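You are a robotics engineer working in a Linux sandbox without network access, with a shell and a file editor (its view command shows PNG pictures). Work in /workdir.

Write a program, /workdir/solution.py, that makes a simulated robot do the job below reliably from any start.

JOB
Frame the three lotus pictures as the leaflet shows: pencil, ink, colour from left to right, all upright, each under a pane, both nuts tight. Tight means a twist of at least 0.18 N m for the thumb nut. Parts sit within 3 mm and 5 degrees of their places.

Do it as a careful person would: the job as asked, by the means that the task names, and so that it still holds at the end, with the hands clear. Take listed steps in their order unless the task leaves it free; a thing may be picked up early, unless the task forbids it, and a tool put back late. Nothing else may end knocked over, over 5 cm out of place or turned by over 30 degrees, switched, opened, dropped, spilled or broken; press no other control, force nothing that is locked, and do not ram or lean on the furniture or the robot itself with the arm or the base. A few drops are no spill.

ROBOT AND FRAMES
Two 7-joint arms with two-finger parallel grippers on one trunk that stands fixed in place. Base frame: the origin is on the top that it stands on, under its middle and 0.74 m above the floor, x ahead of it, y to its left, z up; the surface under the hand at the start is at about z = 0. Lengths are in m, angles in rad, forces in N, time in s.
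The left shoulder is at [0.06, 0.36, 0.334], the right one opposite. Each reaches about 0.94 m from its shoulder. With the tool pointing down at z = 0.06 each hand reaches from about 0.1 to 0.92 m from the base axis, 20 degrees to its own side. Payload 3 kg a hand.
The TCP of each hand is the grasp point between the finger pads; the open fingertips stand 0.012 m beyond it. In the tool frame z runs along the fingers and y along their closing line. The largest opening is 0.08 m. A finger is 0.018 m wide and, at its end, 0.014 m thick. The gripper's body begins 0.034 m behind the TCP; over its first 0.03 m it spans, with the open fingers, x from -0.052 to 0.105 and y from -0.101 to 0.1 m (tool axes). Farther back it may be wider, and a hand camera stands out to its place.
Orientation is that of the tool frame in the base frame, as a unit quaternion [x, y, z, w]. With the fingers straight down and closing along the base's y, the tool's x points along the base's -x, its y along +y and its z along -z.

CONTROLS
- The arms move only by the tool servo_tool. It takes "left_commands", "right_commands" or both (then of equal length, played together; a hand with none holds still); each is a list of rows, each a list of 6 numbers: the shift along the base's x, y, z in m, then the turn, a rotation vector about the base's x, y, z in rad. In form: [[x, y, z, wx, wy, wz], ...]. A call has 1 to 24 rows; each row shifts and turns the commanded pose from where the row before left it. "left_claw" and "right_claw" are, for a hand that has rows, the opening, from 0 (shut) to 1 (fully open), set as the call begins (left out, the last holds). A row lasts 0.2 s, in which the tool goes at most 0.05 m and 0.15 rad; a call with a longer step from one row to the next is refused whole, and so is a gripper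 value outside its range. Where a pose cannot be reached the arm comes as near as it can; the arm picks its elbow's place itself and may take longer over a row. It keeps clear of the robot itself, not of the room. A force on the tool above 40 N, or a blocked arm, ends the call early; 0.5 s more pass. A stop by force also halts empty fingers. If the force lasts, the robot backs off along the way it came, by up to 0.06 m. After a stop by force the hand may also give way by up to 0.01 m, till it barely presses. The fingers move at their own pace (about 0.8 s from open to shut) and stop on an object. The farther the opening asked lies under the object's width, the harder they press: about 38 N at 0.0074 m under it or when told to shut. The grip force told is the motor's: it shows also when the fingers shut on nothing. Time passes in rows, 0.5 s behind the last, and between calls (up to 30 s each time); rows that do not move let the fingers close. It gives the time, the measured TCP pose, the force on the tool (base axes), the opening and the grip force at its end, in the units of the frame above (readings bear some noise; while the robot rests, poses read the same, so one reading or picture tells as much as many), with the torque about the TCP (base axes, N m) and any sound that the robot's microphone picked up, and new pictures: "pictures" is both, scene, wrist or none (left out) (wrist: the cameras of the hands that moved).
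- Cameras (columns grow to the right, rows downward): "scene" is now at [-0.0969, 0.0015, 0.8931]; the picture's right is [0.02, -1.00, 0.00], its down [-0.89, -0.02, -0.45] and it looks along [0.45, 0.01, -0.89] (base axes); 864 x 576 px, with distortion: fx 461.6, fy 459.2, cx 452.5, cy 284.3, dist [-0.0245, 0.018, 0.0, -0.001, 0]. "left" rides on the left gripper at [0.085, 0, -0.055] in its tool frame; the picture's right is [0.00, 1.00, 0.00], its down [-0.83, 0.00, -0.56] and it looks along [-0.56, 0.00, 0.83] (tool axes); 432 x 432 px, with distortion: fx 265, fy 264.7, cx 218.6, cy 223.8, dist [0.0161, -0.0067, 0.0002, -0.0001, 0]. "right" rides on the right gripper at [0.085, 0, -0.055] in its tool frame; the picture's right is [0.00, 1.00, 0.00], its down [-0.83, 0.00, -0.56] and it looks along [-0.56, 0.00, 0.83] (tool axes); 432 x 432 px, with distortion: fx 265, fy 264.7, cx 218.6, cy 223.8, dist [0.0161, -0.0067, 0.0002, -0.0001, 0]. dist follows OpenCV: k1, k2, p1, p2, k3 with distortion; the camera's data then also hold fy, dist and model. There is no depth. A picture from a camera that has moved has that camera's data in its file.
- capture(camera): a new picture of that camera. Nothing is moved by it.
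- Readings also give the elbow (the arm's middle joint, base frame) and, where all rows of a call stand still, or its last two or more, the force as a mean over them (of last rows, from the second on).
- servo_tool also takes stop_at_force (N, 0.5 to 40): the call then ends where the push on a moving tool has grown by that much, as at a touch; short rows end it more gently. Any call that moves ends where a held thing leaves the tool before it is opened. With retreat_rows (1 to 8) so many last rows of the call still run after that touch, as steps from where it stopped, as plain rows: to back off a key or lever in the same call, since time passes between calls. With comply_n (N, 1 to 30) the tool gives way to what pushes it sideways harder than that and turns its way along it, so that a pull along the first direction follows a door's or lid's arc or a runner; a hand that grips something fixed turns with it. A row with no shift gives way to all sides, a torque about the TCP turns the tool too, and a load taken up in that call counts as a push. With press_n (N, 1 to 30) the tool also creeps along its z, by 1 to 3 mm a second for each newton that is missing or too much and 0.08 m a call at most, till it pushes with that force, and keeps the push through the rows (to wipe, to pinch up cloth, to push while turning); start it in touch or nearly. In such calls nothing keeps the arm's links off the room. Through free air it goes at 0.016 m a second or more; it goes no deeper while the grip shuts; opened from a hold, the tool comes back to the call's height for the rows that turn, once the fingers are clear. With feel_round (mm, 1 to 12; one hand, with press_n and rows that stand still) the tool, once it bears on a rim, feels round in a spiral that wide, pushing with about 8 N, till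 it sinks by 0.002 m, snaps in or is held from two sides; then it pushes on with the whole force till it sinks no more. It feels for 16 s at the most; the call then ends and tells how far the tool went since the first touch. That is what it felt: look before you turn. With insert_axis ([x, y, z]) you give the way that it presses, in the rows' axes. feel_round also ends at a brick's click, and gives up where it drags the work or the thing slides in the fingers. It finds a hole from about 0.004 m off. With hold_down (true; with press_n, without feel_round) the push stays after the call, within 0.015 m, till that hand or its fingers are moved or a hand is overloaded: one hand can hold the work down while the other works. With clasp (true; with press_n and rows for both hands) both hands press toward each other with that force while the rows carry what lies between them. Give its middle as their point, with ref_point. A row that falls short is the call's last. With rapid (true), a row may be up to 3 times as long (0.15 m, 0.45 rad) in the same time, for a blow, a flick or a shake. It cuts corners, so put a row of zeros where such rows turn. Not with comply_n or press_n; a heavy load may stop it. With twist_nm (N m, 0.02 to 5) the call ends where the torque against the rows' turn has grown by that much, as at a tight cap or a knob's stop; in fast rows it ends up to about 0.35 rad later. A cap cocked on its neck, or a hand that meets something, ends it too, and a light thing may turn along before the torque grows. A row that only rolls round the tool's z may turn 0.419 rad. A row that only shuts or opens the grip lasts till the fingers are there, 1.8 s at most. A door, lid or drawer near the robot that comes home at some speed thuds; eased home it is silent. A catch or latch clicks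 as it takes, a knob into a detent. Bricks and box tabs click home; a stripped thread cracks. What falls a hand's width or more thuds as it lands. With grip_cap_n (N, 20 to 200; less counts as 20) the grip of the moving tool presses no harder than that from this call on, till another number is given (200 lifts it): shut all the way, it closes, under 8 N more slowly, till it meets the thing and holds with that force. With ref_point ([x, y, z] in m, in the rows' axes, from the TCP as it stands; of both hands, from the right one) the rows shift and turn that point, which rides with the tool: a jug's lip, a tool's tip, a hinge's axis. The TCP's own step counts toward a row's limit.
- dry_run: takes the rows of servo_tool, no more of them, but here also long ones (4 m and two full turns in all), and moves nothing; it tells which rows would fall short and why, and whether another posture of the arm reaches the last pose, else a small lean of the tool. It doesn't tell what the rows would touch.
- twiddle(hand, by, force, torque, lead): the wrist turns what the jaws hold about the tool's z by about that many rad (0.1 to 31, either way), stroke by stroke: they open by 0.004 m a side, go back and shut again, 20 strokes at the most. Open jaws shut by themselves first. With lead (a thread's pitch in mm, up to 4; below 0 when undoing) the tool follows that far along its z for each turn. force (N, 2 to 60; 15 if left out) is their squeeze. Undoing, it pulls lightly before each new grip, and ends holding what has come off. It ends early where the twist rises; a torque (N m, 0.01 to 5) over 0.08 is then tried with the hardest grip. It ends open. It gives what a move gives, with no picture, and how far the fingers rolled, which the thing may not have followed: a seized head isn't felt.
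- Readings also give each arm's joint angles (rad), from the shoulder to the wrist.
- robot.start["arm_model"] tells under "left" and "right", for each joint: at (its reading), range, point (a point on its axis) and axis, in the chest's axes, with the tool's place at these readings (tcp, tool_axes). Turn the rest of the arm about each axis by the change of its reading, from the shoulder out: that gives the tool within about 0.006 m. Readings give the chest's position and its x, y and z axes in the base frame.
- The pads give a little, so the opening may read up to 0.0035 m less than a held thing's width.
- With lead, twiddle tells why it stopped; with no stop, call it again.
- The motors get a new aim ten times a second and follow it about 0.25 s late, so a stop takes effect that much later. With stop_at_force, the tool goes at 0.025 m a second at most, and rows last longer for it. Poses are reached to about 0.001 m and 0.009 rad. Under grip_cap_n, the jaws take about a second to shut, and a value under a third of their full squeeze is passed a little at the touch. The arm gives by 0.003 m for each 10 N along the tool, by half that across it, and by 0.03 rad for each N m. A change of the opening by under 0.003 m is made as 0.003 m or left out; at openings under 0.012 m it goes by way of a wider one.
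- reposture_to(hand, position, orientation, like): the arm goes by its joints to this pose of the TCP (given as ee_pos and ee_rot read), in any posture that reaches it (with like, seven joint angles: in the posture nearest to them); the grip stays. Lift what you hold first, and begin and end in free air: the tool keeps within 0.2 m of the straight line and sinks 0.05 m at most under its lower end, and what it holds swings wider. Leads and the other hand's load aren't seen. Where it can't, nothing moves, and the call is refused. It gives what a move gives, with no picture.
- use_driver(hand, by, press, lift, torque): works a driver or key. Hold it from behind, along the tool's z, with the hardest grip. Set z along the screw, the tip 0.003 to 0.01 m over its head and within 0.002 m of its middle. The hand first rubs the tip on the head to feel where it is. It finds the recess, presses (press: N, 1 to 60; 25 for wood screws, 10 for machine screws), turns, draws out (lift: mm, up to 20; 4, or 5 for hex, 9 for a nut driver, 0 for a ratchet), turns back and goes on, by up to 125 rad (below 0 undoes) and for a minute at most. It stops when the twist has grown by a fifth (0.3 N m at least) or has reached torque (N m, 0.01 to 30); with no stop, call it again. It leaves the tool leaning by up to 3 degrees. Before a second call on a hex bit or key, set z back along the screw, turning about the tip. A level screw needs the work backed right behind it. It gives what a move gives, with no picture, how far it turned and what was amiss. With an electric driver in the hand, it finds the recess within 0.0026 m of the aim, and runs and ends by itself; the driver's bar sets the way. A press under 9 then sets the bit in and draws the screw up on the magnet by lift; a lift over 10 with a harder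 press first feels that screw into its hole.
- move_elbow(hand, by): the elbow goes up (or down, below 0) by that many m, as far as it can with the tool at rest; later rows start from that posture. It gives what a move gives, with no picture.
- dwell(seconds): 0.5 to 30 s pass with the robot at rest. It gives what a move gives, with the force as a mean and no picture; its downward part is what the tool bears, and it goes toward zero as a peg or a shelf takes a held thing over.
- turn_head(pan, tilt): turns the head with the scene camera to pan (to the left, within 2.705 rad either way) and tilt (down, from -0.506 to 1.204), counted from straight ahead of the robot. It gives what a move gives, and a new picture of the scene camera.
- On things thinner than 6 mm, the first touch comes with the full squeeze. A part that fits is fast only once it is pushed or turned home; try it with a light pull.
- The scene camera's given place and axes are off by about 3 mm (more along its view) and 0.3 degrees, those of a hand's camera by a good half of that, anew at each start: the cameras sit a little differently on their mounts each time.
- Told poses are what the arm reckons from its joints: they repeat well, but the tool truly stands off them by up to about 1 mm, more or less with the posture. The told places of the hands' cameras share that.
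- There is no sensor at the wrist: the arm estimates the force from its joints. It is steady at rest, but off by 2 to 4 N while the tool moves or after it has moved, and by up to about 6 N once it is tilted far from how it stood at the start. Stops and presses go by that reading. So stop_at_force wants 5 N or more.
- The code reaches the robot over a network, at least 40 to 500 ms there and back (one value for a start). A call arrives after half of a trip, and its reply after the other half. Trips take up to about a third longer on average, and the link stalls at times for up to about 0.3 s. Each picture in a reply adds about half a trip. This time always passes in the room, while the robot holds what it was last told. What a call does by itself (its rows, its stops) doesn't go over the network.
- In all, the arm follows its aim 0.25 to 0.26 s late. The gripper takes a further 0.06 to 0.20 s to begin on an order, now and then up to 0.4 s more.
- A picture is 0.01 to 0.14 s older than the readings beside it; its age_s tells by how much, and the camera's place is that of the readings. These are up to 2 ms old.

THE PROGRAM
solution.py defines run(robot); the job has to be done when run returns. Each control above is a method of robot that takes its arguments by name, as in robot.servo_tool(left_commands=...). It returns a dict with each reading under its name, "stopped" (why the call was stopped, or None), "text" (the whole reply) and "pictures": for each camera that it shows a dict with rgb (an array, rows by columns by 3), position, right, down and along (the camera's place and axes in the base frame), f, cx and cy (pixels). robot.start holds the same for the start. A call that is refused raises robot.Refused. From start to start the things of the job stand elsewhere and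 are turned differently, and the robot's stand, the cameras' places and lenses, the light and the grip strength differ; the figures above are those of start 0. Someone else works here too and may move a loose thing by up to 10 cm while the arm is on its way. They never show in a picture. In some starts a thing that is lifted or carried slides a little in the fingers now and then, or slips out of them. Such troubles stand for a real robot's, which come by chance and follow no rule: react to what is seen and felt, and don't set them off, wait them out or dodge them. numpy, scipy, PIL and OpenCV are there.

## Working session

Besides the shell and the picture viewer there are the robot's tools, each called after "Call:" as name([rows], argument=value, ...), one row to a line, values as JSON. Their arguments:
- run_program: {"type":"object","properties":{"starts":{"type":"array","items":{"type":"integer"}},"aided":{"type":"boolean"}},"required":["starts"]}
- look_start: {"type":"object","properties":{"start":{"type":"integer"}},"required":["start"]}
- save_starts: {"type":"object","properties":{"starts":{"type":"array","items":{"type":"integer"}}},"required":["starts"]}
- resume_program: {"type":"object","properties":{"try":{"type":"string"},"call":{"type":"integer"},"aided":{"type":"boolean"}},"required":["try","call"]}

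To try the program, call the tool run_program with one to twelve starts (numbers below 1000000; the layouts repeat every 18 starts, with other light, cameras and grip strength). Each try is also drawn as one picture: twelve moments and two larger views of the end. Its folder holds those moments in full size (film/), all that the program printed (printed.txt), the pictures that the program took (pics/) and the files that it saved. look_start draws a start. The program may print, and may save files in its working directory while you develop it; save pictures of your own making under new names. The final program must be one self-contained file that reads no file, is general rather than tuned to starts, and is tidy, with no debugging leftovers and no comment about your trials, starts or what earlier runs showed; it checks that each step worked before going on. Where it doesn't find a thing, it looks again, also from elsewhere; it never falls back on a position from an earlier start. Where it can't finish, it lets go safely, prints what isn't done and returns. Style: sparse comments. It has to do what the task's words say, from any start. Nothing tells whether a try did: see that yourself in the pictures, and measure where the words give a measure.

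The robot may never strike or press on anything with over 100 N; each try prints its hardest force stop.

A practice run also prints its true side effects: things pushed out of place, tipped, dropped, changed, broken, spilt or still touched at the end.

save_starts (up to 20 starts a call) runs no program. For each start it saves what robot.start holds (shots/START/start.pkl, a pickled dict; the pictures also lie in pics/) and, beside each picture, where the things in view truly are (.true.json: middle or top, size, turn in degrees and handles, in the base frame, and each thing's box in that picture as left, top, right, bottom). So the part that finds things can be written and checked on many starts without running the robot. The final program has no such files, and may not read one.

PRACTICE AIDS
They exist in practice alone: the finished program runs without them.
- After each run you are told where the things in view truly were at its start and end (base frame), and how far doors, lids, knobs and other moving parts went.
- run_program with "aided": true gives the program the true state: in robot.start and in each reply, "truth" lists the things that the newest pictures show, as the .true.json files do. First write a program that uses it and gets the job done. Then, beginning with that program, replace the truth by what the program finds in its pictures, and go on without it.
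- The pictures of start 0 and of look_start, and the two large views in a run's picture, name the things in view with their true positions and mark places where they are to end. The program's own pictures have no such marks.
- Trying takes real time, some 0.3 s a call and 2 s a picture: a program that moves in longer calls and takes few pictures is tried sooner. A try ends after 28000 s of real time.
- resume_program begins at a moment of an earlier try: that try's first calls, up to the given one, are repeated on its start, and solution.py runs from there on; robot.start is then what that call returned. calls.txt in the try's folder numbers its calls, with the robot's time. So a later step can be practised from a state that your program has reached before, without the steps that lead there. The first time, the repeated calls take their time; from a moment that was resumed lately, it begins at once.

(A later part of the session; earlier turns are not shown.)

View /workdir/pics/a.png

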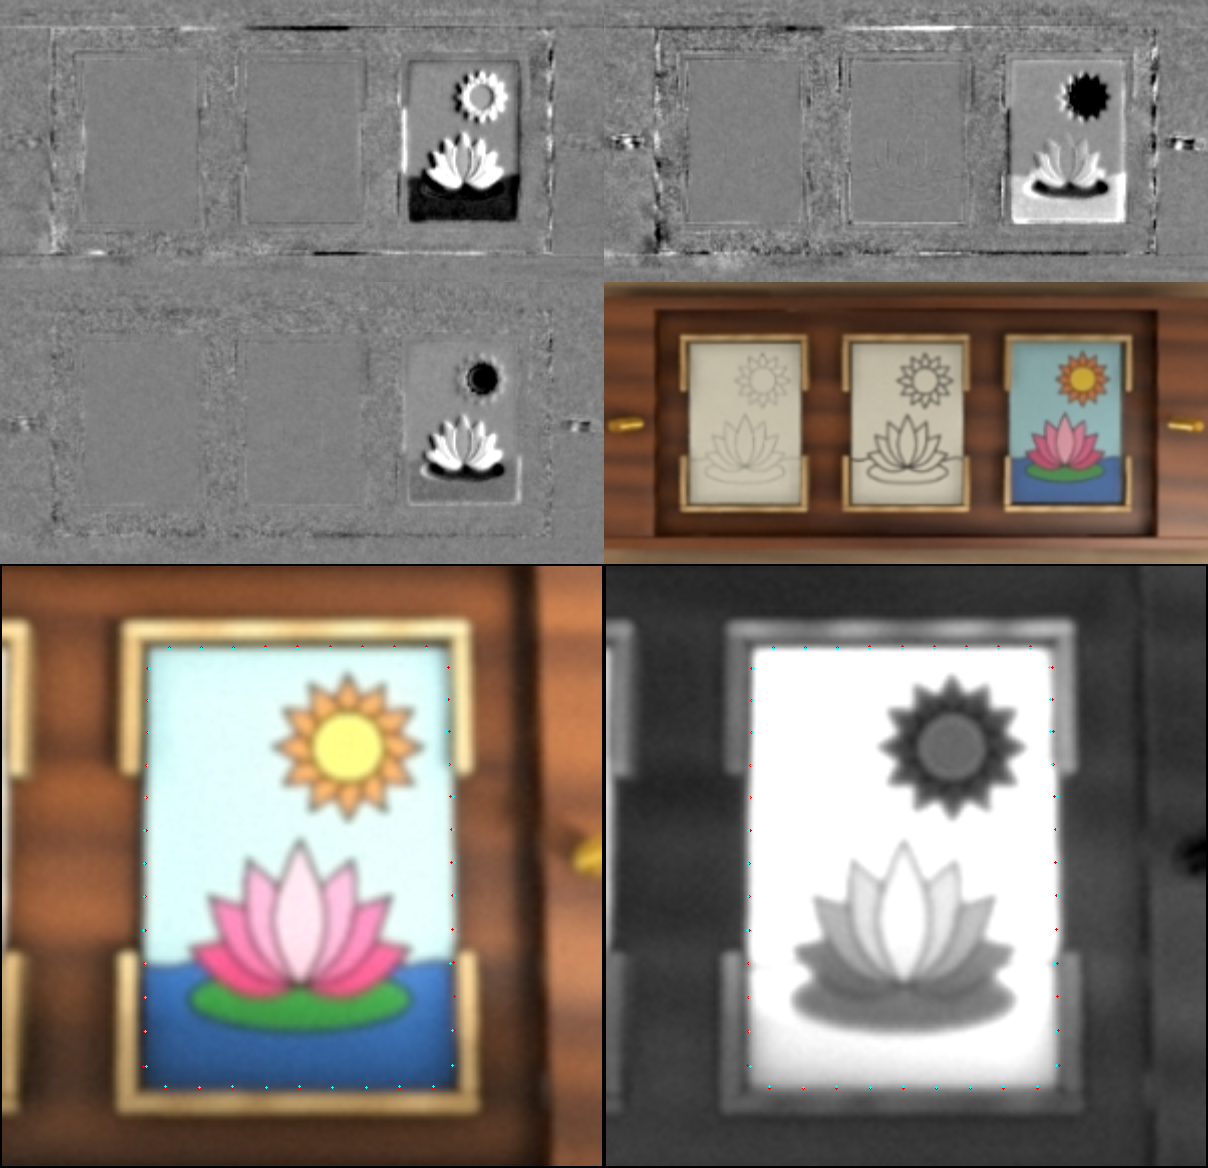

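```bash
cd /workdir && ls && ls src dev && wc -l src/*.py && cat build.py && cat src/00*.py src/05_dev.py src/10*.py src/20_parts.py
```

```text
build.py
dev
pics
runs
shots
solution.py
src
src_old2
start0
dev:
ba.py
base.py
ed.py
geo.py
kin.py
lg.sh
lib.py
mont.py
show.py
t1.py
t2.py
t_fit.py
t_nut.py
t_scene.py
vis0.py
x_elbow.py
x_nut.py
x_spoil.py

src:
05_dev.py
10_head.py
20_parts.py
30_view.py
40_arm.py
50_bench.py
60_job.py
   53 src/05_dev.py
   81 src/10_head.py
  122 src/20_parts.py
  201 src/30_view.py
  190 src/40_arm.py
  223 src/50_bench.py
  330 src/60_job.py
 1200 total
import glob,sys
final='final' in sys.argv
fs=[f for f in sorted(glob.glob('/workdir/src/[0-9]*.py')) if not(final and 'dev' in f)]+[a for a in sys.argv[1:] if a.endswith('.py')]
s='\n\n'.join(open(f).read() for f in fs)
if final: s=''.join(l for l in s.splitlines(True) if not l.rstrip().endswith('# DEV'))
open('/workdir/solution.py','w').write(s); compile(s,'solution.py','exec'); print(len(s.splitlines()),'lines')
import pickle, time
import numpy as np
np.set_printoptions(precision=2, suppress=True, linewidth=200)
class DEV:
    calls = 0; views = 0; truth = {}; out = None; t = 0
    @classmethod
    def log(c, *a):
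        if c.out is None: c.out = open('log.txt', 'w')
        print('[%d v%d %.0fs]' % (c.calls, c.views, c.t), *a, file=c.out, flush=True)
    @classmethod
    def note(c, control, args, r):
        c.calls += 1; c.t = r.get('time_s', c.t)
        extra = [l for l in r['text'].split('\n') if not l.startswith(('left_', 'right_', 'time', 'chest', 'head', 'left joints', 'right joints'))]
        if control == 'servo_tool' and not r.get('stopped') and len(' '.join(e for e in extra if 'so far' not in e)) > 30 and 'press_n' not in args:
            h = 'left' if 'left_commands' in args else 'right'
            c.log('    TEXT', extra, r[h + '_ee_pos'], r[h + '_joint angles'])
        if r.get('stopped') or control not in ('servo_tool', 'capture') or 'press_n' in args:
            h = args.get('hand') or ('left' if 'left_commands' in args else 'right')
            c.log('   ', control, h, np.array(r[h + '_ee_pos']) * 1e3, 'F', r[h + '_ft_force'], np.round(r[h + ('_joint angles' if control == 'reposture_to' else '_ft_torque')], 2), 'w', r[h + '_width'], (r.get('stopped') or '')[:150])
            if extra and (control != 'servo_tool' or 'press_n' in args): c.log('     ', extra)
        for h in ('left', 'right'):
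            if h + '_elbow' in r and abs(r[h + '_elbow'][1]) > 0.45: c.log('ELBOW', h, r[h + '_elbow'], r[h + '_joint angles'])
    @classmethod
    def keep(c, v):
        c.views += 1
        pickle.dump(dict(lens={k: x for k, x in v.lens.items() if k != 'rgb'}, png=cv2.imencode('.png', v.lens['rgb'])[1], T=v.T, free=np.packbits(v.free), tool=getattr(v, 'tool', None)), open('v%03d.pkl' % c.views, 'wb'))
    rng = np.random.default_rng(); DROP = {}; SPOIL = {}; left = None; drops = 0; MOST = 6
    @classmethod
    def picture(c, im): cv2.imwrite('d%03d.png' % c.views, np.clip(im, 0, 255).astype(np.uint8)[::-1, ::-1])
    @classmethod
    def spoil(c, goal, kind, attempt):
        if attempt or kind.name not in c.SPOIL: return goal
        a = c.rng.uniform(0, 6.3); d = c.SPOIL[kind.name] * np.array([np.cos(a), np.sin(a)])
        c.log('  SPOIL', d * 1e3); return flat(*d) @ goal
    @classmethod
    def lifted(c, arm):
        c.arm = arm; c.left = None
        if c.drops < c.MOST and c.rng.random() < c.DROP.get(arm.load.kind.name, 0): c.left = int(c.rng.integers(4, 34))
    @classmethod
    def robot(c, robot):
        plain = robot.servo_tool
        def servo_tool(**a):
            if c.left is None or not c.arm.load: return plain(**a)
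            h = c.arm.side; rows = a[h + '_commands']
            if len(rows) < c.left or 'stop_at_force' in a:
                c.left -= len(rows); c.left = None if 'stop_at_force' in a else c.left
                return plain(**a)
            plain(**dict(a, **{h + '_commands': rows[:c.left]})); c.left = None; c.drops += 1
            plain(**{h + '_commands': [[0] * 6], h + '_claw': (c.arm.grip.width + 0.012) / 0.08})
            r = plain(**{h + '_commands': [[0] * 6]})
            c.log('DROPPED', c.arm.load.kind.name, r[h + '_ee_pos'])
            return dict(r, stopped='dev drop')
        robot.servo_tool = servo_tool
"""Frames three lotus pictures: pictures, panes, frame front, two thumb nuts."""
from contextlib import suppress
from dataclasses import dataclass, replace
from functools import partial
from itertools import islice

import cv2
import numpy as np
from scipy.ndimage import gaussian_filter1d, maximum_filter1d
from scipy.optimize import least_squares, linprog
from scipy.spatial.transform import Rotation

inv, norm = np.linalg.inv, np.linalg.norm


# ---------------------------------------------------------------- poses

def pose(p=(0, 0, 0), w=(0, 0, 0)):
    T = np.eye(4)
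    T[:3, :3] = cv2.Rodrigues(np.array(w, float))[0]
    T[:3, 3] = p
    return T


def flat(x=0.0, y=0.0, z=0.0, yaw=0.0):
    return pose((x, y, z), (0, 0, yaw))


def from_six(v):
    return pose(v[:3], v[3:6])


def rotvec(T):
    return Rotation.from_matrix(T[:3, :3]).as_rotvec()


def six(T):
    return np.r_[T[:3, 3], rotvec(T)]


def between(A, B):
    """Shift and turn, in base axes, that lead from pose A to pose B."""
    return np.r_[B[:3, 3] - A[:3, 3], rotvec(B @ inv(A))]


def moved(T, step):
    out = pose(w=step[3:]) @ T
    out[:3, 3] = T[:3, 3] + step[:3]
    return out


def apply(T, points):
    return np.asarray(points, float) @ T[:3, :3].T + T[:3, 3]


def raised(T, dz):
    return flat(z=dz) @ T


def at_least(T, height):
    return raised(T, max(0, height - T[2, 3]))


def yaw_of(T):
    return float(np.arctan2(-T[0, 1], T[1, 1]))


def tilt_of(T):
    return float(np.arccos(np.clip(T[2, 2], -1, 1)))


def level(T, z=None):
    return flat(T[0, 3], T[1, 3], T[2, 3] if z is None else z, yaw_of(T))


def apart(A, B):
    return float(norm(A[:2, 3] - B[:2, 3]))


def wrap(angle, period=2 * np.pi):
    return (angle + period / 2) % period - period / 2
# ---------------------------------------------------------------- the kit
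# A part's frame sits in the middle of its top face: x up the picture, y to its left.

BOARD_TOP, RIB_TOP = 0.008, 0.015
BACK_REST, FRONT_REST = -0.085, 0.08  # along the board's x: its bare field and its long ribs
SHEET_RESTS = [(x, s * y) for x, y in ((0.045, 0.215), (-0.085, 0.215), (-0.085, 0.32)) for s in (1, -1)]
POCKET_Y = {"pencil": 0.08, "ink": 0.0, "colour": -0.08}
POCKET_HALF, POCKET_DEPTH, WALL, FINGER_GAP = (0.0408, 0.0283), 0.007, 0.003, 0.016
FRAME_HALF, WINDOW_HALF, SHEET_HALF = (0.0625, 0.15), (0.036, 0.0235), (0.04, 0.0275)
SUN = (0.022, -0.011)
STUD_Y, STUD_RADIUS, STUD_LENGTH = 0.132, 0.003, 0.022
THREAD_LENGTH, THREAD_PITCH_MM = 0.006, 1.0

# Weights on the logarithms of red, green and blue.
LIGHT, RED, GREEN, BLUE, PAPER, BRASS = (0, 1, 0), (1, -1, 0), (-1, 1, 0), (-1, 0, 1), (-0.4, 0, 1), (0.3, 0.7, -1)


def outline(corners, sign=1, depth=0.0, z=0.0, step=0.006, trim=0.001):
    """Edge pieces round an anticlockwise polygon.

    A row holds middle (3), half length (3), outward normal (3), the sign of
    inside minus outside, and the depth of the side face below.
    """
    rows = []
    for a, b in zip(corners, corners[1:] + corners[:1]):
        a, b = np.array([*a, z]), np.array([*b, z])
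        along, length = (b - a) / norm(b - a), norm(b - a) - 2 * trim
        n = max(1, round(length / step))
        for i in range(n):
            middle = a + along * (trim + length * (i + 0.5) / n)
            rows.append([*middle, *(along * length / n / 2), along[1], -along[0], 0, sign, depth])
    return np.array(rows)


def oblong(hx, hy, y=0.0, **style):
    return outline([(hx, y - hy), (hx, y + hy), (-hx, y + hy), (-hx, y - hy)], **style)


def circle(radius, n, x=0.0, y=0.0, sign=1, depth=0.0, z=0.0):
    angles = np.arange(n) * 2 * np.pi / n
    half = radius * 1.2 / n
    return np.array([[x + radius * c, y + radius * s, z, -s * half, c * half, 0, c, s, 0, sign, depth]
                     for c, s in zip(np.cos(angles), np.sin(angles))])


def pocket_walls(filled=(), grow=0.0, **style):
    ix, iy = np.array(POCKET_HALF) - grow
    ox, oy = np.array(POCKET_HALF) + WALL + grow
    g = FINGER_GAP
    bracket = [(g, -oy), (ox, -oy), (ox, oy), (g, oy), (g, iy), (ix, iy), (ix, -iy), (g, -iy)]
    edges = np.vstack([outline([(s * a, y + s * b) for a, b in bracket], **style)
                       for y in POCKET_Y.values() for s in (1, -1)])
    for name in filled:
        edges = edges[(abs(edges[:, :2] - [0, POCKET_Y[name]]) > [ix + 1e-4, iy + 1e-4]).any(1)]
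    return edges


def mirrored(*blocks):
    return [(a * x, b * y, *rest) for x, y, *rest in blocks for a in {1, np.sign(-x) or 1} for b in {1, np.sign(-y) or 1}]


@dataclass(eq=False)
class Kind:
    name: str
    half: tuple
    thick: float
    top: float           # height of the top face where the part is laid out
    blocks: list         # its shape: (x, y, half x, half y, top)
    rough: list          # (colour weights, least contrast, edges) for the search
    colour: tuple = None  # colour weights and edges for the fit
    edges: np.ndarray = None
    solid: bool = False  # side faces look like the top, so the silhouette counts


@dataclass(eq=False)
class Part:
    kind: Kind
    T: np.ndarray
    name: str = ""

    def depth(self, points, margin=0.0):
        """How far each point lies under the top of whatever of the part is within margin of it."""
        local, blocks = apply(inv(self.T), points)[:, None], np.array(self.kind.blocks)
        beside = abs(local[..., :2] - blocks[:, :2])
        beside = norm(beside, axis=2) - blocks[:, 2] if self.kind is NUT else (beside - blocks[:, 2:4]).max(2)
        return np.where(beside < margin, blocks[:, 4] - local[..., 2], -1).max(1)

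    def covers(self, T, margin=0.0):
        return bool((abs(apply(inv(self.T), T[:3, 3])[:2]) < np.array(self.kind.half) + margin).all())


def back_holding(pictures, panes):
    """The frame back with pictures and panes in these pockets."""
    rough = [(LIGHT, 0.15, pocket_walls(pictures, 0.0012, step=0.02)), (RED, 0.1, oblong(*FRAME_HALF, step=0.02))]
    blocks = mirrored((0, 0, *FRAME_HALF, -POCKET_DEPTH), (0.0517, 0, 0.0108, 0.15, 0), (0, 0.137, 0.0625, 0.013, 0),
                      (0, STUD_Y, STUD_RADIUS, STUD_RADIUS, STUD_LENGTH),
                      *[(0.03, y, 0.014, WALL / 2, 0) for y in (0.0298, 0.0502, 0.1098)])
    blocks += [(0, POCKET_Y[name], *SHEET_HALF, 0 if name in panes else -0.003) for name in pictures]
    return Kind("back", FRAME_HALF, 0.019, BOARD_TOP + 0.019, blocks, rough,
                LIGHT, pocket_walls(POCKET_Y, depth=POCKET_DEPTH))


BOARD = Kind("board", (0.16, 0.4), BOARD_TOP, BOARD_TOP,
             [(0, 0, 0.16, 0.4, 0), (0, 0, 2, 2, -BOARD_TOP)]
             + [(FRONT_REST, y, 0.05, 0.003, RIB_TOP - BOARD_TOP) for y in (-0.12, -0.04, 0.04, 0.12)]
             + [(x + dx, y, 0.003, 0.017, RIB_TOP - BOARD_TOP) for x, y in SHEET_RESTS for dx in (0.025, -0.025)],
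             [(BLUE, 0.06, oblong(0.16, 0.4, step=0.02))])
LEAFLET = Kind("leaflet", (0.2, 0.3), 0, 0, [(0, 0, 0.2, 0.3, 0)], [])
BACK = back_holding((), ())
FRONT = Kind("front", FRAME_HALF, 0.010, RIB_TOP + 0.010,
             mirrored((0.0492, 0, 0.0133, 0.15, 0), (0, 0.04, 0.04, 0.0165, 0), (0, 0.1267, 0.04, 0.0233, 0)),
             [(RED, 0.1, np.vstack([oblong(*FRAME_HALF, step=0.02)]
                                   + [oblong(*WINDOW_HALF, y, sign=-1, step=0.012) for y in POCKET_Y.values()]))],
             LIGHT, np.vstack([circle(0.0022, 8, s * 0.047, i * 0.015) for s in (1, -1) for i in range(-9, 10)]
                              + [circle(0.0035, 12, 0, s * STUD_Y, sign=-1) for s in (1, -1)]))
PICTURE = Kind("picture", SHEET_HALF, 0.004, RIB_TOP + 0.004, [(0, 0, *SHEET_HALF, 0)],
               [(PAPER, 0.15, oblong(*SHEET_HALF, step=0.008))], PAPER, oblong(*SHEET_HALF, depth=0.004))
PANE = Kind("pane", SHEET_HALF, 0.003, RIB_TOP + 0.003, [(0, 0, *SHEET_HALF, 0)],
            [(GREEN, 0.04, oblong(*SHEET_HALF, step=0.005))], GREEN, oblong(*SHEET_HALF, depth=0.003), True)
NUT = Kind("nut", (0.013, 0.013), 0.013, BOARD_TOP + 0.013, [(0, 0, 0.013, 0.013, 0)],
           [(BRASS, 0.25, circle(0.013, 24, z=-0.0045))],
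           BRASS, np.vstack([circle(0.0128, 36, depth=0.009), circle(0.003, 16, sign=-1)]), True)cat: 'src/00*.py': No such file or directory
```

```bash
cd /workdir && cat src/30_view.py
```

```text
# ---------------------------------------------------------------- seeing

CELL = 0.002
RESTING = [0.005, 0.005, 2e-4, 1e-3, 1e-3, 0.05]  # spread of a pose that lies level at a known height
PANE_TINT, PANE_TINT_ON_PAPER = 0.1, 0.04


class View:
    """One picture with the pose of its camera."""

    def __init__(self, picture, mount_error=np.eye(4)):
        self.lens = picture
        self.rgb = picture["rgb"].astype(np.float32)
        self.log = np.log(self.rgb + 12)
        u, _, vt = np.linalg.svd(np.array([picture[k] for k in ("right", "down", "along")], float).T)
        self.told = pose(picture["position"])
        self.told[:3, :3] = u @ vt
        self.T = self.told @ mount_error
        self.free = np.zeros(self.rgb.shape[:2], np.uint8)
        self.free[2:-2, 2:-2] = 1

    def project(self, points):
        lens = self.lens
        q = (np.asarray(points, float) - self.T[:3, 3]) @ self.T[:3, :3]
        depth = np.maximum(q[..., 2], 1e-3)
        x, y = q[..., 0] / depth, q[..., 1] / depth
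        r = np.minimum(x * x + y * y, 2.5)
        k1, k2, p1, p2, k3 = lens.get("dist", np.zeros(5))
        gain = 1 + r * (k1 + r * (k2 + r * k3))
        u = x * gain + 2 * p1 * x * y + p2 * (r + 2 * x * x)
        v = y * gain + 2 * p2 * x * y + p1 * (r + 2 * y * y)
        return np.stack([lens["f"] * u + lens["cx"], lens.get("fy", lens["f"]) * v + lens["cy"]], -1)

    def hide(self, points):
        pixels = np.clip(self.project(points), -3000, 3000).round().astype(np.int32)
        cv2.fillConvexPoly(self.free, cv2.convexHull(pixels), 0)

    def sample(self, image, pixels):
        pixels = pixels.astype(np.float32)
        return (cv2.remap(image, pixels, None, cv2.INTER_LINEAR, borderMode=cv2.BORDER_REPLICATE),
                cv2.remap(self.free, pixels, None, cv2.INTER_NEAREST) > 0)

    def plan(self, T, hx, hy, cell=CELL):
        """Log colours on the xy plane of T, indexed [x, y], and where they are in sight."""
        nx, ny = round(hx / cell), round(hy / cell)
        x, y = np.meshgrid(np.arange(-nx, nx + 1) * cell, np.arange(-ny, ny + 1) * cell, indexing="ij")
        blur = 0.4 * cell * self.lens["f"] / norm(self.T[:3, 3] - T[:3, 3])
        image = cv2.GaussianBlur(self.log, (0, 0), blur) if blur > 0.5 else self.log
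        return self.sample(image, self.project(apply(T, np.stack([x, y, 0 * x], -1))))

    def search(self, kind, around, span, turn=np.pi, count=1):
        """Best matches of a part in the plane of a pose and within span of it, as (score, pose)."""
        radius = norm(kind.half)
        pad = int(radius / CELL) + 8
        colours, seen = self.plan(around, span[0] + pad * CELL, span[1] + pad * CELL)
        seen = cv2.erode(seen.astype(np.float32), np.ones((3, 3), np.uint8))
        nx, ny = seen.shape[0] - 2 * pad, seen.shape[1] - 2 * pad
        sight = apply(inv(around), self.T[:3, 3])
        layers = []
        for weights, contrast, edges in kind.rough:
            gx, gy = np.gradient(cv2.GaussianBlur(colours @ np.float32(weights), (0, 0), 0.8))
            scale = seen / np.sqrt(gx * gx + gy * gy + (contrast / 3) ** 2)
            layers.append((gx * scale, gy * scale, edges))
        step = min(0.004 / radius, 0.1)
        n = 0 if kind is NUT else int(np.ceil(min(turn, np.pi / 2) / step))
        best, best_yaw = np.full((nx, ny), -1, np.float32), np.zeros((nx, ny))
        total = sum(len(edges) for _, _, edges in layers)
        for yaw in np.arange(-n, n + 1) * step:
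            R = flat(yaw=yaw)[:2, :2]
            score, weight = np.zeros((2, nx, ny), np.float32)
            for gx, gy, edges in layers:
                spots = edges[:, :2] @ R.T - edges[:, 2:3] * sight[:2] / sight[2]
                cells = np.clip(np.round(spots / CELL).astype(int) + pad, 0, 2 * pad)
                for (i, j), (a, b) in zip(cells.tolist(), (edges[:, 6:8] @ R.T * edges[:, 9:10]).tolist()):
                    window = np.s_[i:i + nx, j:j + ny]
                    score -= a * gx[window] + b * gy[window]
                    weight += seen[window]
            score /= np.maximum(weight, 0.6 * total)
            best_yaw[score > best] = yaw
            best = np.maximum(best, score)
        found, r = [], int(min(kind.half) / CELL)
        for _ in range(count):
            i, j = np.unravel_index(best.argmax(), best.shape)
            place = flat((i - nx // 2) * CELL, (j - ny // 2) * CELL, 0, best_yaw[i, j])
            found.append((float(best[i, j]), around @ place))
            best[max(0, i - r):i + r + 1, max(0, j - r):j + r + 1] = -1
        return found

    def find_edges(self, kind, T, reach):
        """Where the picture shows each edge piece, within reach pixels of where T puts it."""
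        def pixel(points):
            return self.project(apply(T, points))

        edges = kind.edges
        points = edges[:, :3].copy()
        at = pixel(points)
        along = pixel(points + edges[:, 3:6]) - at
        normal = along[:, ::-1] * [1, -1] / (norm(along, axis=1)[:, None] + 1e-9)
        normal *= np.sign(((pixel(points + 1e-3 * edges[:, 6:9]) - at) * normal).sum(1))[:, None]
        lower = points - edges[:, 10:11] * [0, 0, 1]
        side = ((pixel(lower) - at) * normal).sum(1)
        merged = (side > 0) & ((side < 2) | kind.solid)
        points[merged] += (lower - points)[merged] * (1 if kind.solid else 0.5)
        at = pixel(points)
        offsets = np.arange(-reach - 2, reach + 2.1, 0.5)
        grid = (at[:, None, None] + np.linspace(-0.85, 0.85, 9)[:, None, None] * along[:, None, None]
                + offsets[:, None] * normal[:, None, None])
        image = (self.log if kind is PANE else self.rgb) @ np.float32(kind.colour)
        values, free = self.sample(image, grid.reshape(len(at), -1, 2))
        seen = free.all(1) & ((side <= 0) | merged | (side > 2 * reach))
        profile = values.reshape(len(at), 9, -1).mean(1)
        slope = -2 * edges[:, 9:10] * gaussian_filter1d(profile, 2 if kind is PANE else 1.2, order=1, mode="nearest")
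        before, here, after = slope[:, 3:-5], slope[:, 4:-4], slope[:, 5:-3]
        usual = max(np.median(here[seen].max(1)), 1e-6) if seen.any() else 1.0
        merit = np.minimum(here / usual, 1) - 0.25 * (offsets[4:-4] / reach) ** 2
        merit[(here <= before) | (here < after) | (here < 0.3 * usual)] = -1
        pick = np.arange(len(at)), merit.argmax(1)
        a, b, c = before[pick], here[pick], after[pick]
        shift = offsets[4:-4][pick[1]] + 0.25 * (a - c) / np.minimum(a - 2 * b + c, -1e-9)
        found = seen & (merit[pick] > 0)
        return (points[found], (at + normal * shift[:, None])[found], normal[found]), found, seen

    def misfit(self, T, marks):
        points, at, normal = marks
        return ((self.project(apply(T, points)) - at) * normal).sum(1)

    def fit(self, kind, guess, spread, reaches=(6, 4, 2, 2)):
        """Pose that lays the part's edges on those of the picture; spread weighs the guess."""
        T, trust = guess, 1 / np.array(spread) ** 2
        for reach in reaches:
            marks, found, seen = self.find_edges(kind, T, reach)
            for i in range(5):
                error = self.misfit(T, marks)
                J = np.stack([self.misfit(T @ from_six(e), marks) - error for e in np.eye(6) * 1e-5], 1) * 1e5
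                weight = 2 / (1 + (error / max(0.8, reach * 0.6 ** i)) ** 2) ** 2
                pull = J.T @ (weight * error) + trust * six(inv(guess) @ T)
                T = T @ from_six(-np.linalg.solve(J.T @ (J * weight[:, None]) + np.diag(trust), pull))
        close = np.abs(self.misfit(T, marks)) < 1
        facing = kind.edges[:, 6:8] ** 2
        support = facing[found][close].sum(0) / np.maximum(facing[seen].sum(0), 6)
        return Fit(T, float(support.min()), tuple(m[close] for m in marks))

    def guesses(self, kind, T, span):
        """Poses to start a fit from: as known, then nearby, then higher, lower and tilted."""
        yield T
        sight = T[:3, 3] - self.T[:3, 3]
        slopes = (0.4, 0.8) if kind is NUT else (0.2, 0.45)
        tilts = [(0, 0, 0)] + [(s * np.sin(a), s * np.cos(a), 0) for s in slopes for a in np.arange(8) * np.pi / 4]
        for tilt in tilts:
            for z in kind.top + np.array([0, 0.012, -0.008, 0.028]):
                around = flat(*(sight * (z - T[2, 3]) / sight[2])) @ level(T) @ pose(w=tilt)
                score, match = self.search(kind, around, (span, span), 0.25)[0]
                if score > 0.4:
                    yield match

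    def locate(self, kind, T, span=0.02):
        """Fit of a part that rests near T, or None."""
        turn, best = 1e-4 if kind is NUT else 0.1, Fit(T, 0.0, ())
        for guess in self.guesses(kind, T, span):
            fit = self.fit(kind, guess, [0.01, 0.01, 0.01, 0.15, 0.15, turn])
            if fit.support > best.support and self.plausible(kind, fit.T):
                best = fit
                if fit.support > 0.85:
                    break
        DEV.log("   best", kind.name, six(best.T) * 1e3, round(best.support, 2)) if best.support < 0.85 else 0  # DEV
        if best.support < 0.65:
            return None
        for top in np.array([0, BOARD_TOP, RIB_TOP, BACK.top - POCKET_DEPTH, BACK.top]) + kind.thick:
            if abs(best.T[2, 3] - top) < 0.002 and tilt_of(best.T) * max(kind.half) < 0.0015:
                return self.fit(kind, level(best.T, top), [*RESTING[:5], turn], (4, 2, 2))
        return best

    def plausible(self, kind, T):
        """No part lies in the table, and a pane only tints what is behind it."""
        if kind is PANE:
            steps = np.array([-0.006, -0.0045, -0.003, 0.003, 0.0045, 0.006])[:, None, None]
            values, free = self.sample(self.log, self.project(apply(T, kind.edges[:, :3] + steps * kind.edges[:, 6:9])))
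            contrast = (values[:3].mean(0) - values[3:].mean(0))[free.all(0)]
            tinted = (abs(contrast @ GREEN - PANE_TINT) < 0.065) & (abs(contrast @ LIGHT) < 0.25)
            if tinted.sum() <= 0.8 * len(tinted):
                return False
        return T[2, 3] > kind.thick - 0.005

    def read_picture(self, T):
        """Which lotus picture lies at T, and its pose with x toward the sun."""
        colours, seen = self.plan(T, 0.035, 0.023, 0.001)
        grey = np.exp(colours.mean(2))
        paper = cv2.morphologyEx(cv2.GaussianBlur(grey, (0, 0), 0.8), cv2.MORPH_CLOSE, np.ones((9, 9)))
        lines = (1 - grey / paper) * seen
        if lines[50:, 33:].sum() > lines[:21, :14].sum():
            T = T @ flat(yaw=np.pi)
        hue, ink = (colours @ np.float32(BLUE))[seen].std(), lines[seen].mean()
        self.debug = hue, ink, lines[50:, 33:].mean(), lines[:21, :14].mean()  # DEV
        return "colour" if hue > 0.2 else "ink" if ink > 0.034 else "pencil", T


@dataclass
class Fit:
    T: np.ndarray
    support: float
    marks: tuple
```

```bash
cd /workdir && cat src/40_arm.py
```

```text
# ---------------------------------------------------------------- arms

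DOWN = pose(w=(0, np.pi, 0))
TIP = np.array([-0.0088, 0, 0.0124])  # the fingertips' lowest edge when the tool leans
FINGER = np.array([(0, 0.0124), (0.010, 0.0124), (0.016, -0.007), (0.06, -0.034)])  # outward, along the tool
WIDEST, LEAN = 0.08, 0.5
TRAVEL_HEIGHT, SWING_HEIGHT = 0.095, 0.115


class Setback(Exception):
    """A step did not work out and has to be tried again."""


class Missing(Setback):
    """A part is not where it was thought to be."""


def hand_at(x=0.0, y=0.0, z=0.0, yaw=0.0, lean=LEAN):
    """Tool pose that puts the fingertips' lowest edge at x, y, z of the turned frame."""
    return flat(yaw=yaw) @ pose((x, y, z), (0, lean, 0)) @ DOWN @ pose(-TIP)


def grid(xs, ys, zs):
    return np.stack(np.meshgrid(xs, ys, zs), -1).reshape(-1, 3)


def hand_points(opening):
    profile = np.vstack([np.linspace(a, b, int(norm(b - a) / 0.003) + 2) for a, b in zip(FINGER, FINGER[1:])])
    fingers = [(x, s * (opening / 2 + y), z) for y, z in profile for s in (1, -1) for x in np.linspace(-1, 1, 5) * TIP[0]]
    body = grid(np.linspace(-0.04, 0.04, 15), np.linspace(-0.102, 0.102, 36), [-0.034])
    wrist = grid([-0.052], [-0.05, 0, 0.05], [-0.04, -0.1, -0.2, -0.3])
    return np.vstack([fingers, body, wrist])


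class Link:
    """The robot and its latest readings."""

    def __init__(self, robot):
        self.robot, self.readings = robot, dict(robot.start)

    def __call__(self, control, **arguments):
        try:
            reply = getattr(self.robot, control)(**arguments)
        except self.robot.Refused as refusal:
            raise Setback(f"{control} was refused: {refusal}") from None
        self.readings.update(reply)
        DEV.note(control, arguments, reply)  # DEV
        return reply


class Arm:
    def __init__(self, link, side):
        self.link, self.side, self.sign = link, side, 1 if side == "left" else -1
        self.shoulder = np.array([0.06, 0.36 * self.sign, 0.334])
        self.aim = self.tool
        self.mount = inv(self.tool) @ View(link.readings["pictures"][side]).told
        self.mount_error = np.eye(4)
        self.calibrated = False
        self.load = self.grip = self.hold = None

    def read(self, name):
        return self.link.readings[f"{self.side}_{name}"]

    @property
    def tool(self):
        return pose(self.read("ee_pos"), Rotation.from_quat(self.read("ee_rot")).as_rotvec())

    def posture(self, T):
        """Rough joint angles for a tool pose, with the elbow on top."""
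        out = apply(T, (0, 0, -0.21)) - self.shoulder
        inward = -self.sign * float(np.arctan2(out[1], out[0]))
        return [inward, 0.3, 0.0, 2.5, 0.0, 0.8, inward + self.sign * self.heading(T)]

    def slack(self, T):
        """Room left, in m, before the arm is folded, stretched or wound up too far at this tool pose."""
        shoulder, wound = apply(inv(T), self.shoulder), self.posture(T)[6]
        stretch = np.hypot(norm(shoulder[:2]) - 0.088, shoulder[2] + 0.21)
        return min(stretch - 0.232, 0.69 - stretch, 0.1 * (1.9 - wound), 0.1 * (3.4 + wound))

    def reaches(self, *poses, margin=0.0):
        return all(self.slack(raised(T, dz)) >= margin for T in poses for dz in (0, 0.04))

    def heading(self, T):
        return wrap(yaw_of(T) + self.sign * 1.2) - self.sign * 1.2

    def unfolded(self, T):
        """T, pushed away from the shoulder as far as the arm needs."""
        for push in np.arange(0, 0.15, 0.005):
            out = T[:2, 3] - self.shoulder[:2]
            pushed = flat(*(push * out / norm(out))) @ T
            if self.slack(pushed) >= 0:
                return pushed
        return T

    def eye_on(self, T, distance, lean=LEAN):
        """Tool pose from which the hand's camera looks at T."""
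        camera = level(T) @ pose(w=(0, lean, 0)) @ DOWN @ self.mount
        camera[:3, 3] = T[:3, 3] - distance * camera[:3, 2]
        return self.unfolded(camera @ inv(self.mount))

    def move(self, *goals, step=0.04, opening=None, rest=0, **options):
        """Goes straight from pose to pose; tells why it was stopped, if it was."""
        rows, at = [], self.aim
        for goal in goals:
            way = between(at, goal)
            n = int(max(norm(way[:3]) / step, norm(way[3:]) / min(0.14, 10 * step))) + 1
            rows, at = rows + [(way / n).tolist()] * n, goal
        rows += [[0.0] * 6] * rest
        if opening is not None:
            options[f"{self.side}_claw"] = min(opening / WIDEST, 1)
        for i in range(0, len(rows), 24):
            stopped = self.link("servo_tool", **{f"{self.side}_commands": rows[i:i + 24]}, **options)["stopped"]
            if stopped:
                self.aim = self.tool
                return stopped
        self.aim = at if norm(between(at, self.tool)[:3]) < 0.003 else self.tool
        return None

    def go(self, *goals, **options):
        stopped = self.move(*goals, **options)
        if self.load and not self.holds():
            raise Setback(f"the {self.load.kind.name} slipped out of the fingers")
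        if stopped or norm(between(goals[-1], self.tool)[:3]) > 0.006:
            raise Missing(f"the {self.side} hand did not arrive ({stopped or 'out of reach'})")

    def way(self, start, goal, step):
        """Poses from start to goal, turning the way round that the wrist allows."""
        turn = self.heading(goal) - self.heading(start)
        shift, tilt = between(start, goal)[:3], rotvec(flat(yaw=-turn) @ goal @ inv(start))
        n = int(max(norm(shift) / step, np.hypot(turn, norm(tilt)) / 0.13)) + 1
        return [self.unfolded(moved(moved(start, np.r_[shift, tilt] * t), np.r_[np.zeros(5), turn * t]))
                for t in np.linspace(0, 1, n + 1)]

    def travel(self, goal, opening=WIDEST):
        """Takes the empty hand up, across and down. High goals are reached by the joints, so that the elbow
        does not wander outward."""
        if goal[2, 3] > SWING_HEIGHT:
            self.go(self.unfolded(at_least(self.aim, SWING_HEIGHT)))
            with suppress(Setback):
                self.link("reposture_to", hand=self.side, position=goal[:3, 3].tolist(), like=self.posture(goal),
                          orientation=Rotation.from_matrix(goal[:3, :3]).as_quat().tolist())
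            self.aim = self.tool
        elif self.aim[2, 3] < TRAVEL_HEIGHT - 0.02:
            self.go(self.unfolded(at_least(self.aim, TRAVEL_HEIGHT)))
        across = self.way(at_least(self.aim, TRAVEL_HEIGHT), at_least(goal, TRAVEL_HEIGHT), 0.04)
        self.go(*across, goal, opening=opening, rest=1)
        self.aim = moved(self.aim, 0.5 * between(self.aim, self.tool))

    def touch(self, goal):
        """Creeps toward the goal; tells whether something was met."""
        return self.move(goal, step=0.0016, stop_at_force=6.5) is not None

    def bear_down(self, depth):
        """Creeps down until something is met, and leans on it lightly."""
        if self.touch(raised(self.aim, -depth)):
            self.go(raised(self.aim, -0.0015))

    def line_up(self, goal, points, tolerance):
        """Hops onto the goal until the points, given in the tool's frame, are within tolerance sideways."""
        aim = goal
        for attempt in range(8):
            self.go(raised(aim, 0.006))
            self.go(aim, step=0.0013)
            miss = abs(apply(self.tool, points) - apply(goal, points))[:, :2].max()
            DEV.log("   hop", between(self.tool, goal) * 1e3, "%.2f" % (miss * 1e3))  # DEV
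            if miss < tolerance * (1 + attempt / 8):
                return
            aim = moved(aim, 0.7 * between(self.tool, goal))

    def holds(self):
        return bool(self.load) and abs(self.read("width") - self.grip.width) < 0.005

    def set_opening(self, opening, force=20):
        self.move(opening=opening, rest=1, grip_cap_n=force)
        return self.read("width")

    def look(self):
        view = View(self.link("capture", camera=self.side)["pictures"][self.side], self.mount_error)
        view.tool, half = view.told @ inv(self.mount), self.read("width") / 2
        for s in (1, -1):
            for piece in (((-0.002, 0.014), (0.011, 0.014), (-0.002, -0.009), (0.018, -0.009)),
                          ((0.002, -0.009), (0.018, -0.006), (0.011, -0.036), (0.06, -0.036))):
                view.hide(apply(view.tool, [(x, s * (half + y), z) for y, z in piece for x in (-0.012, 0.012)]))
        DEV.keep(view)  # DEV
        return view

    def park(self):
        rest = flat(0.42, 0.38 * self.sign, 0.36) @ DOWN
        if norm(between(self.aim, rest)) > 0.01:
            self.travel(rest)
```

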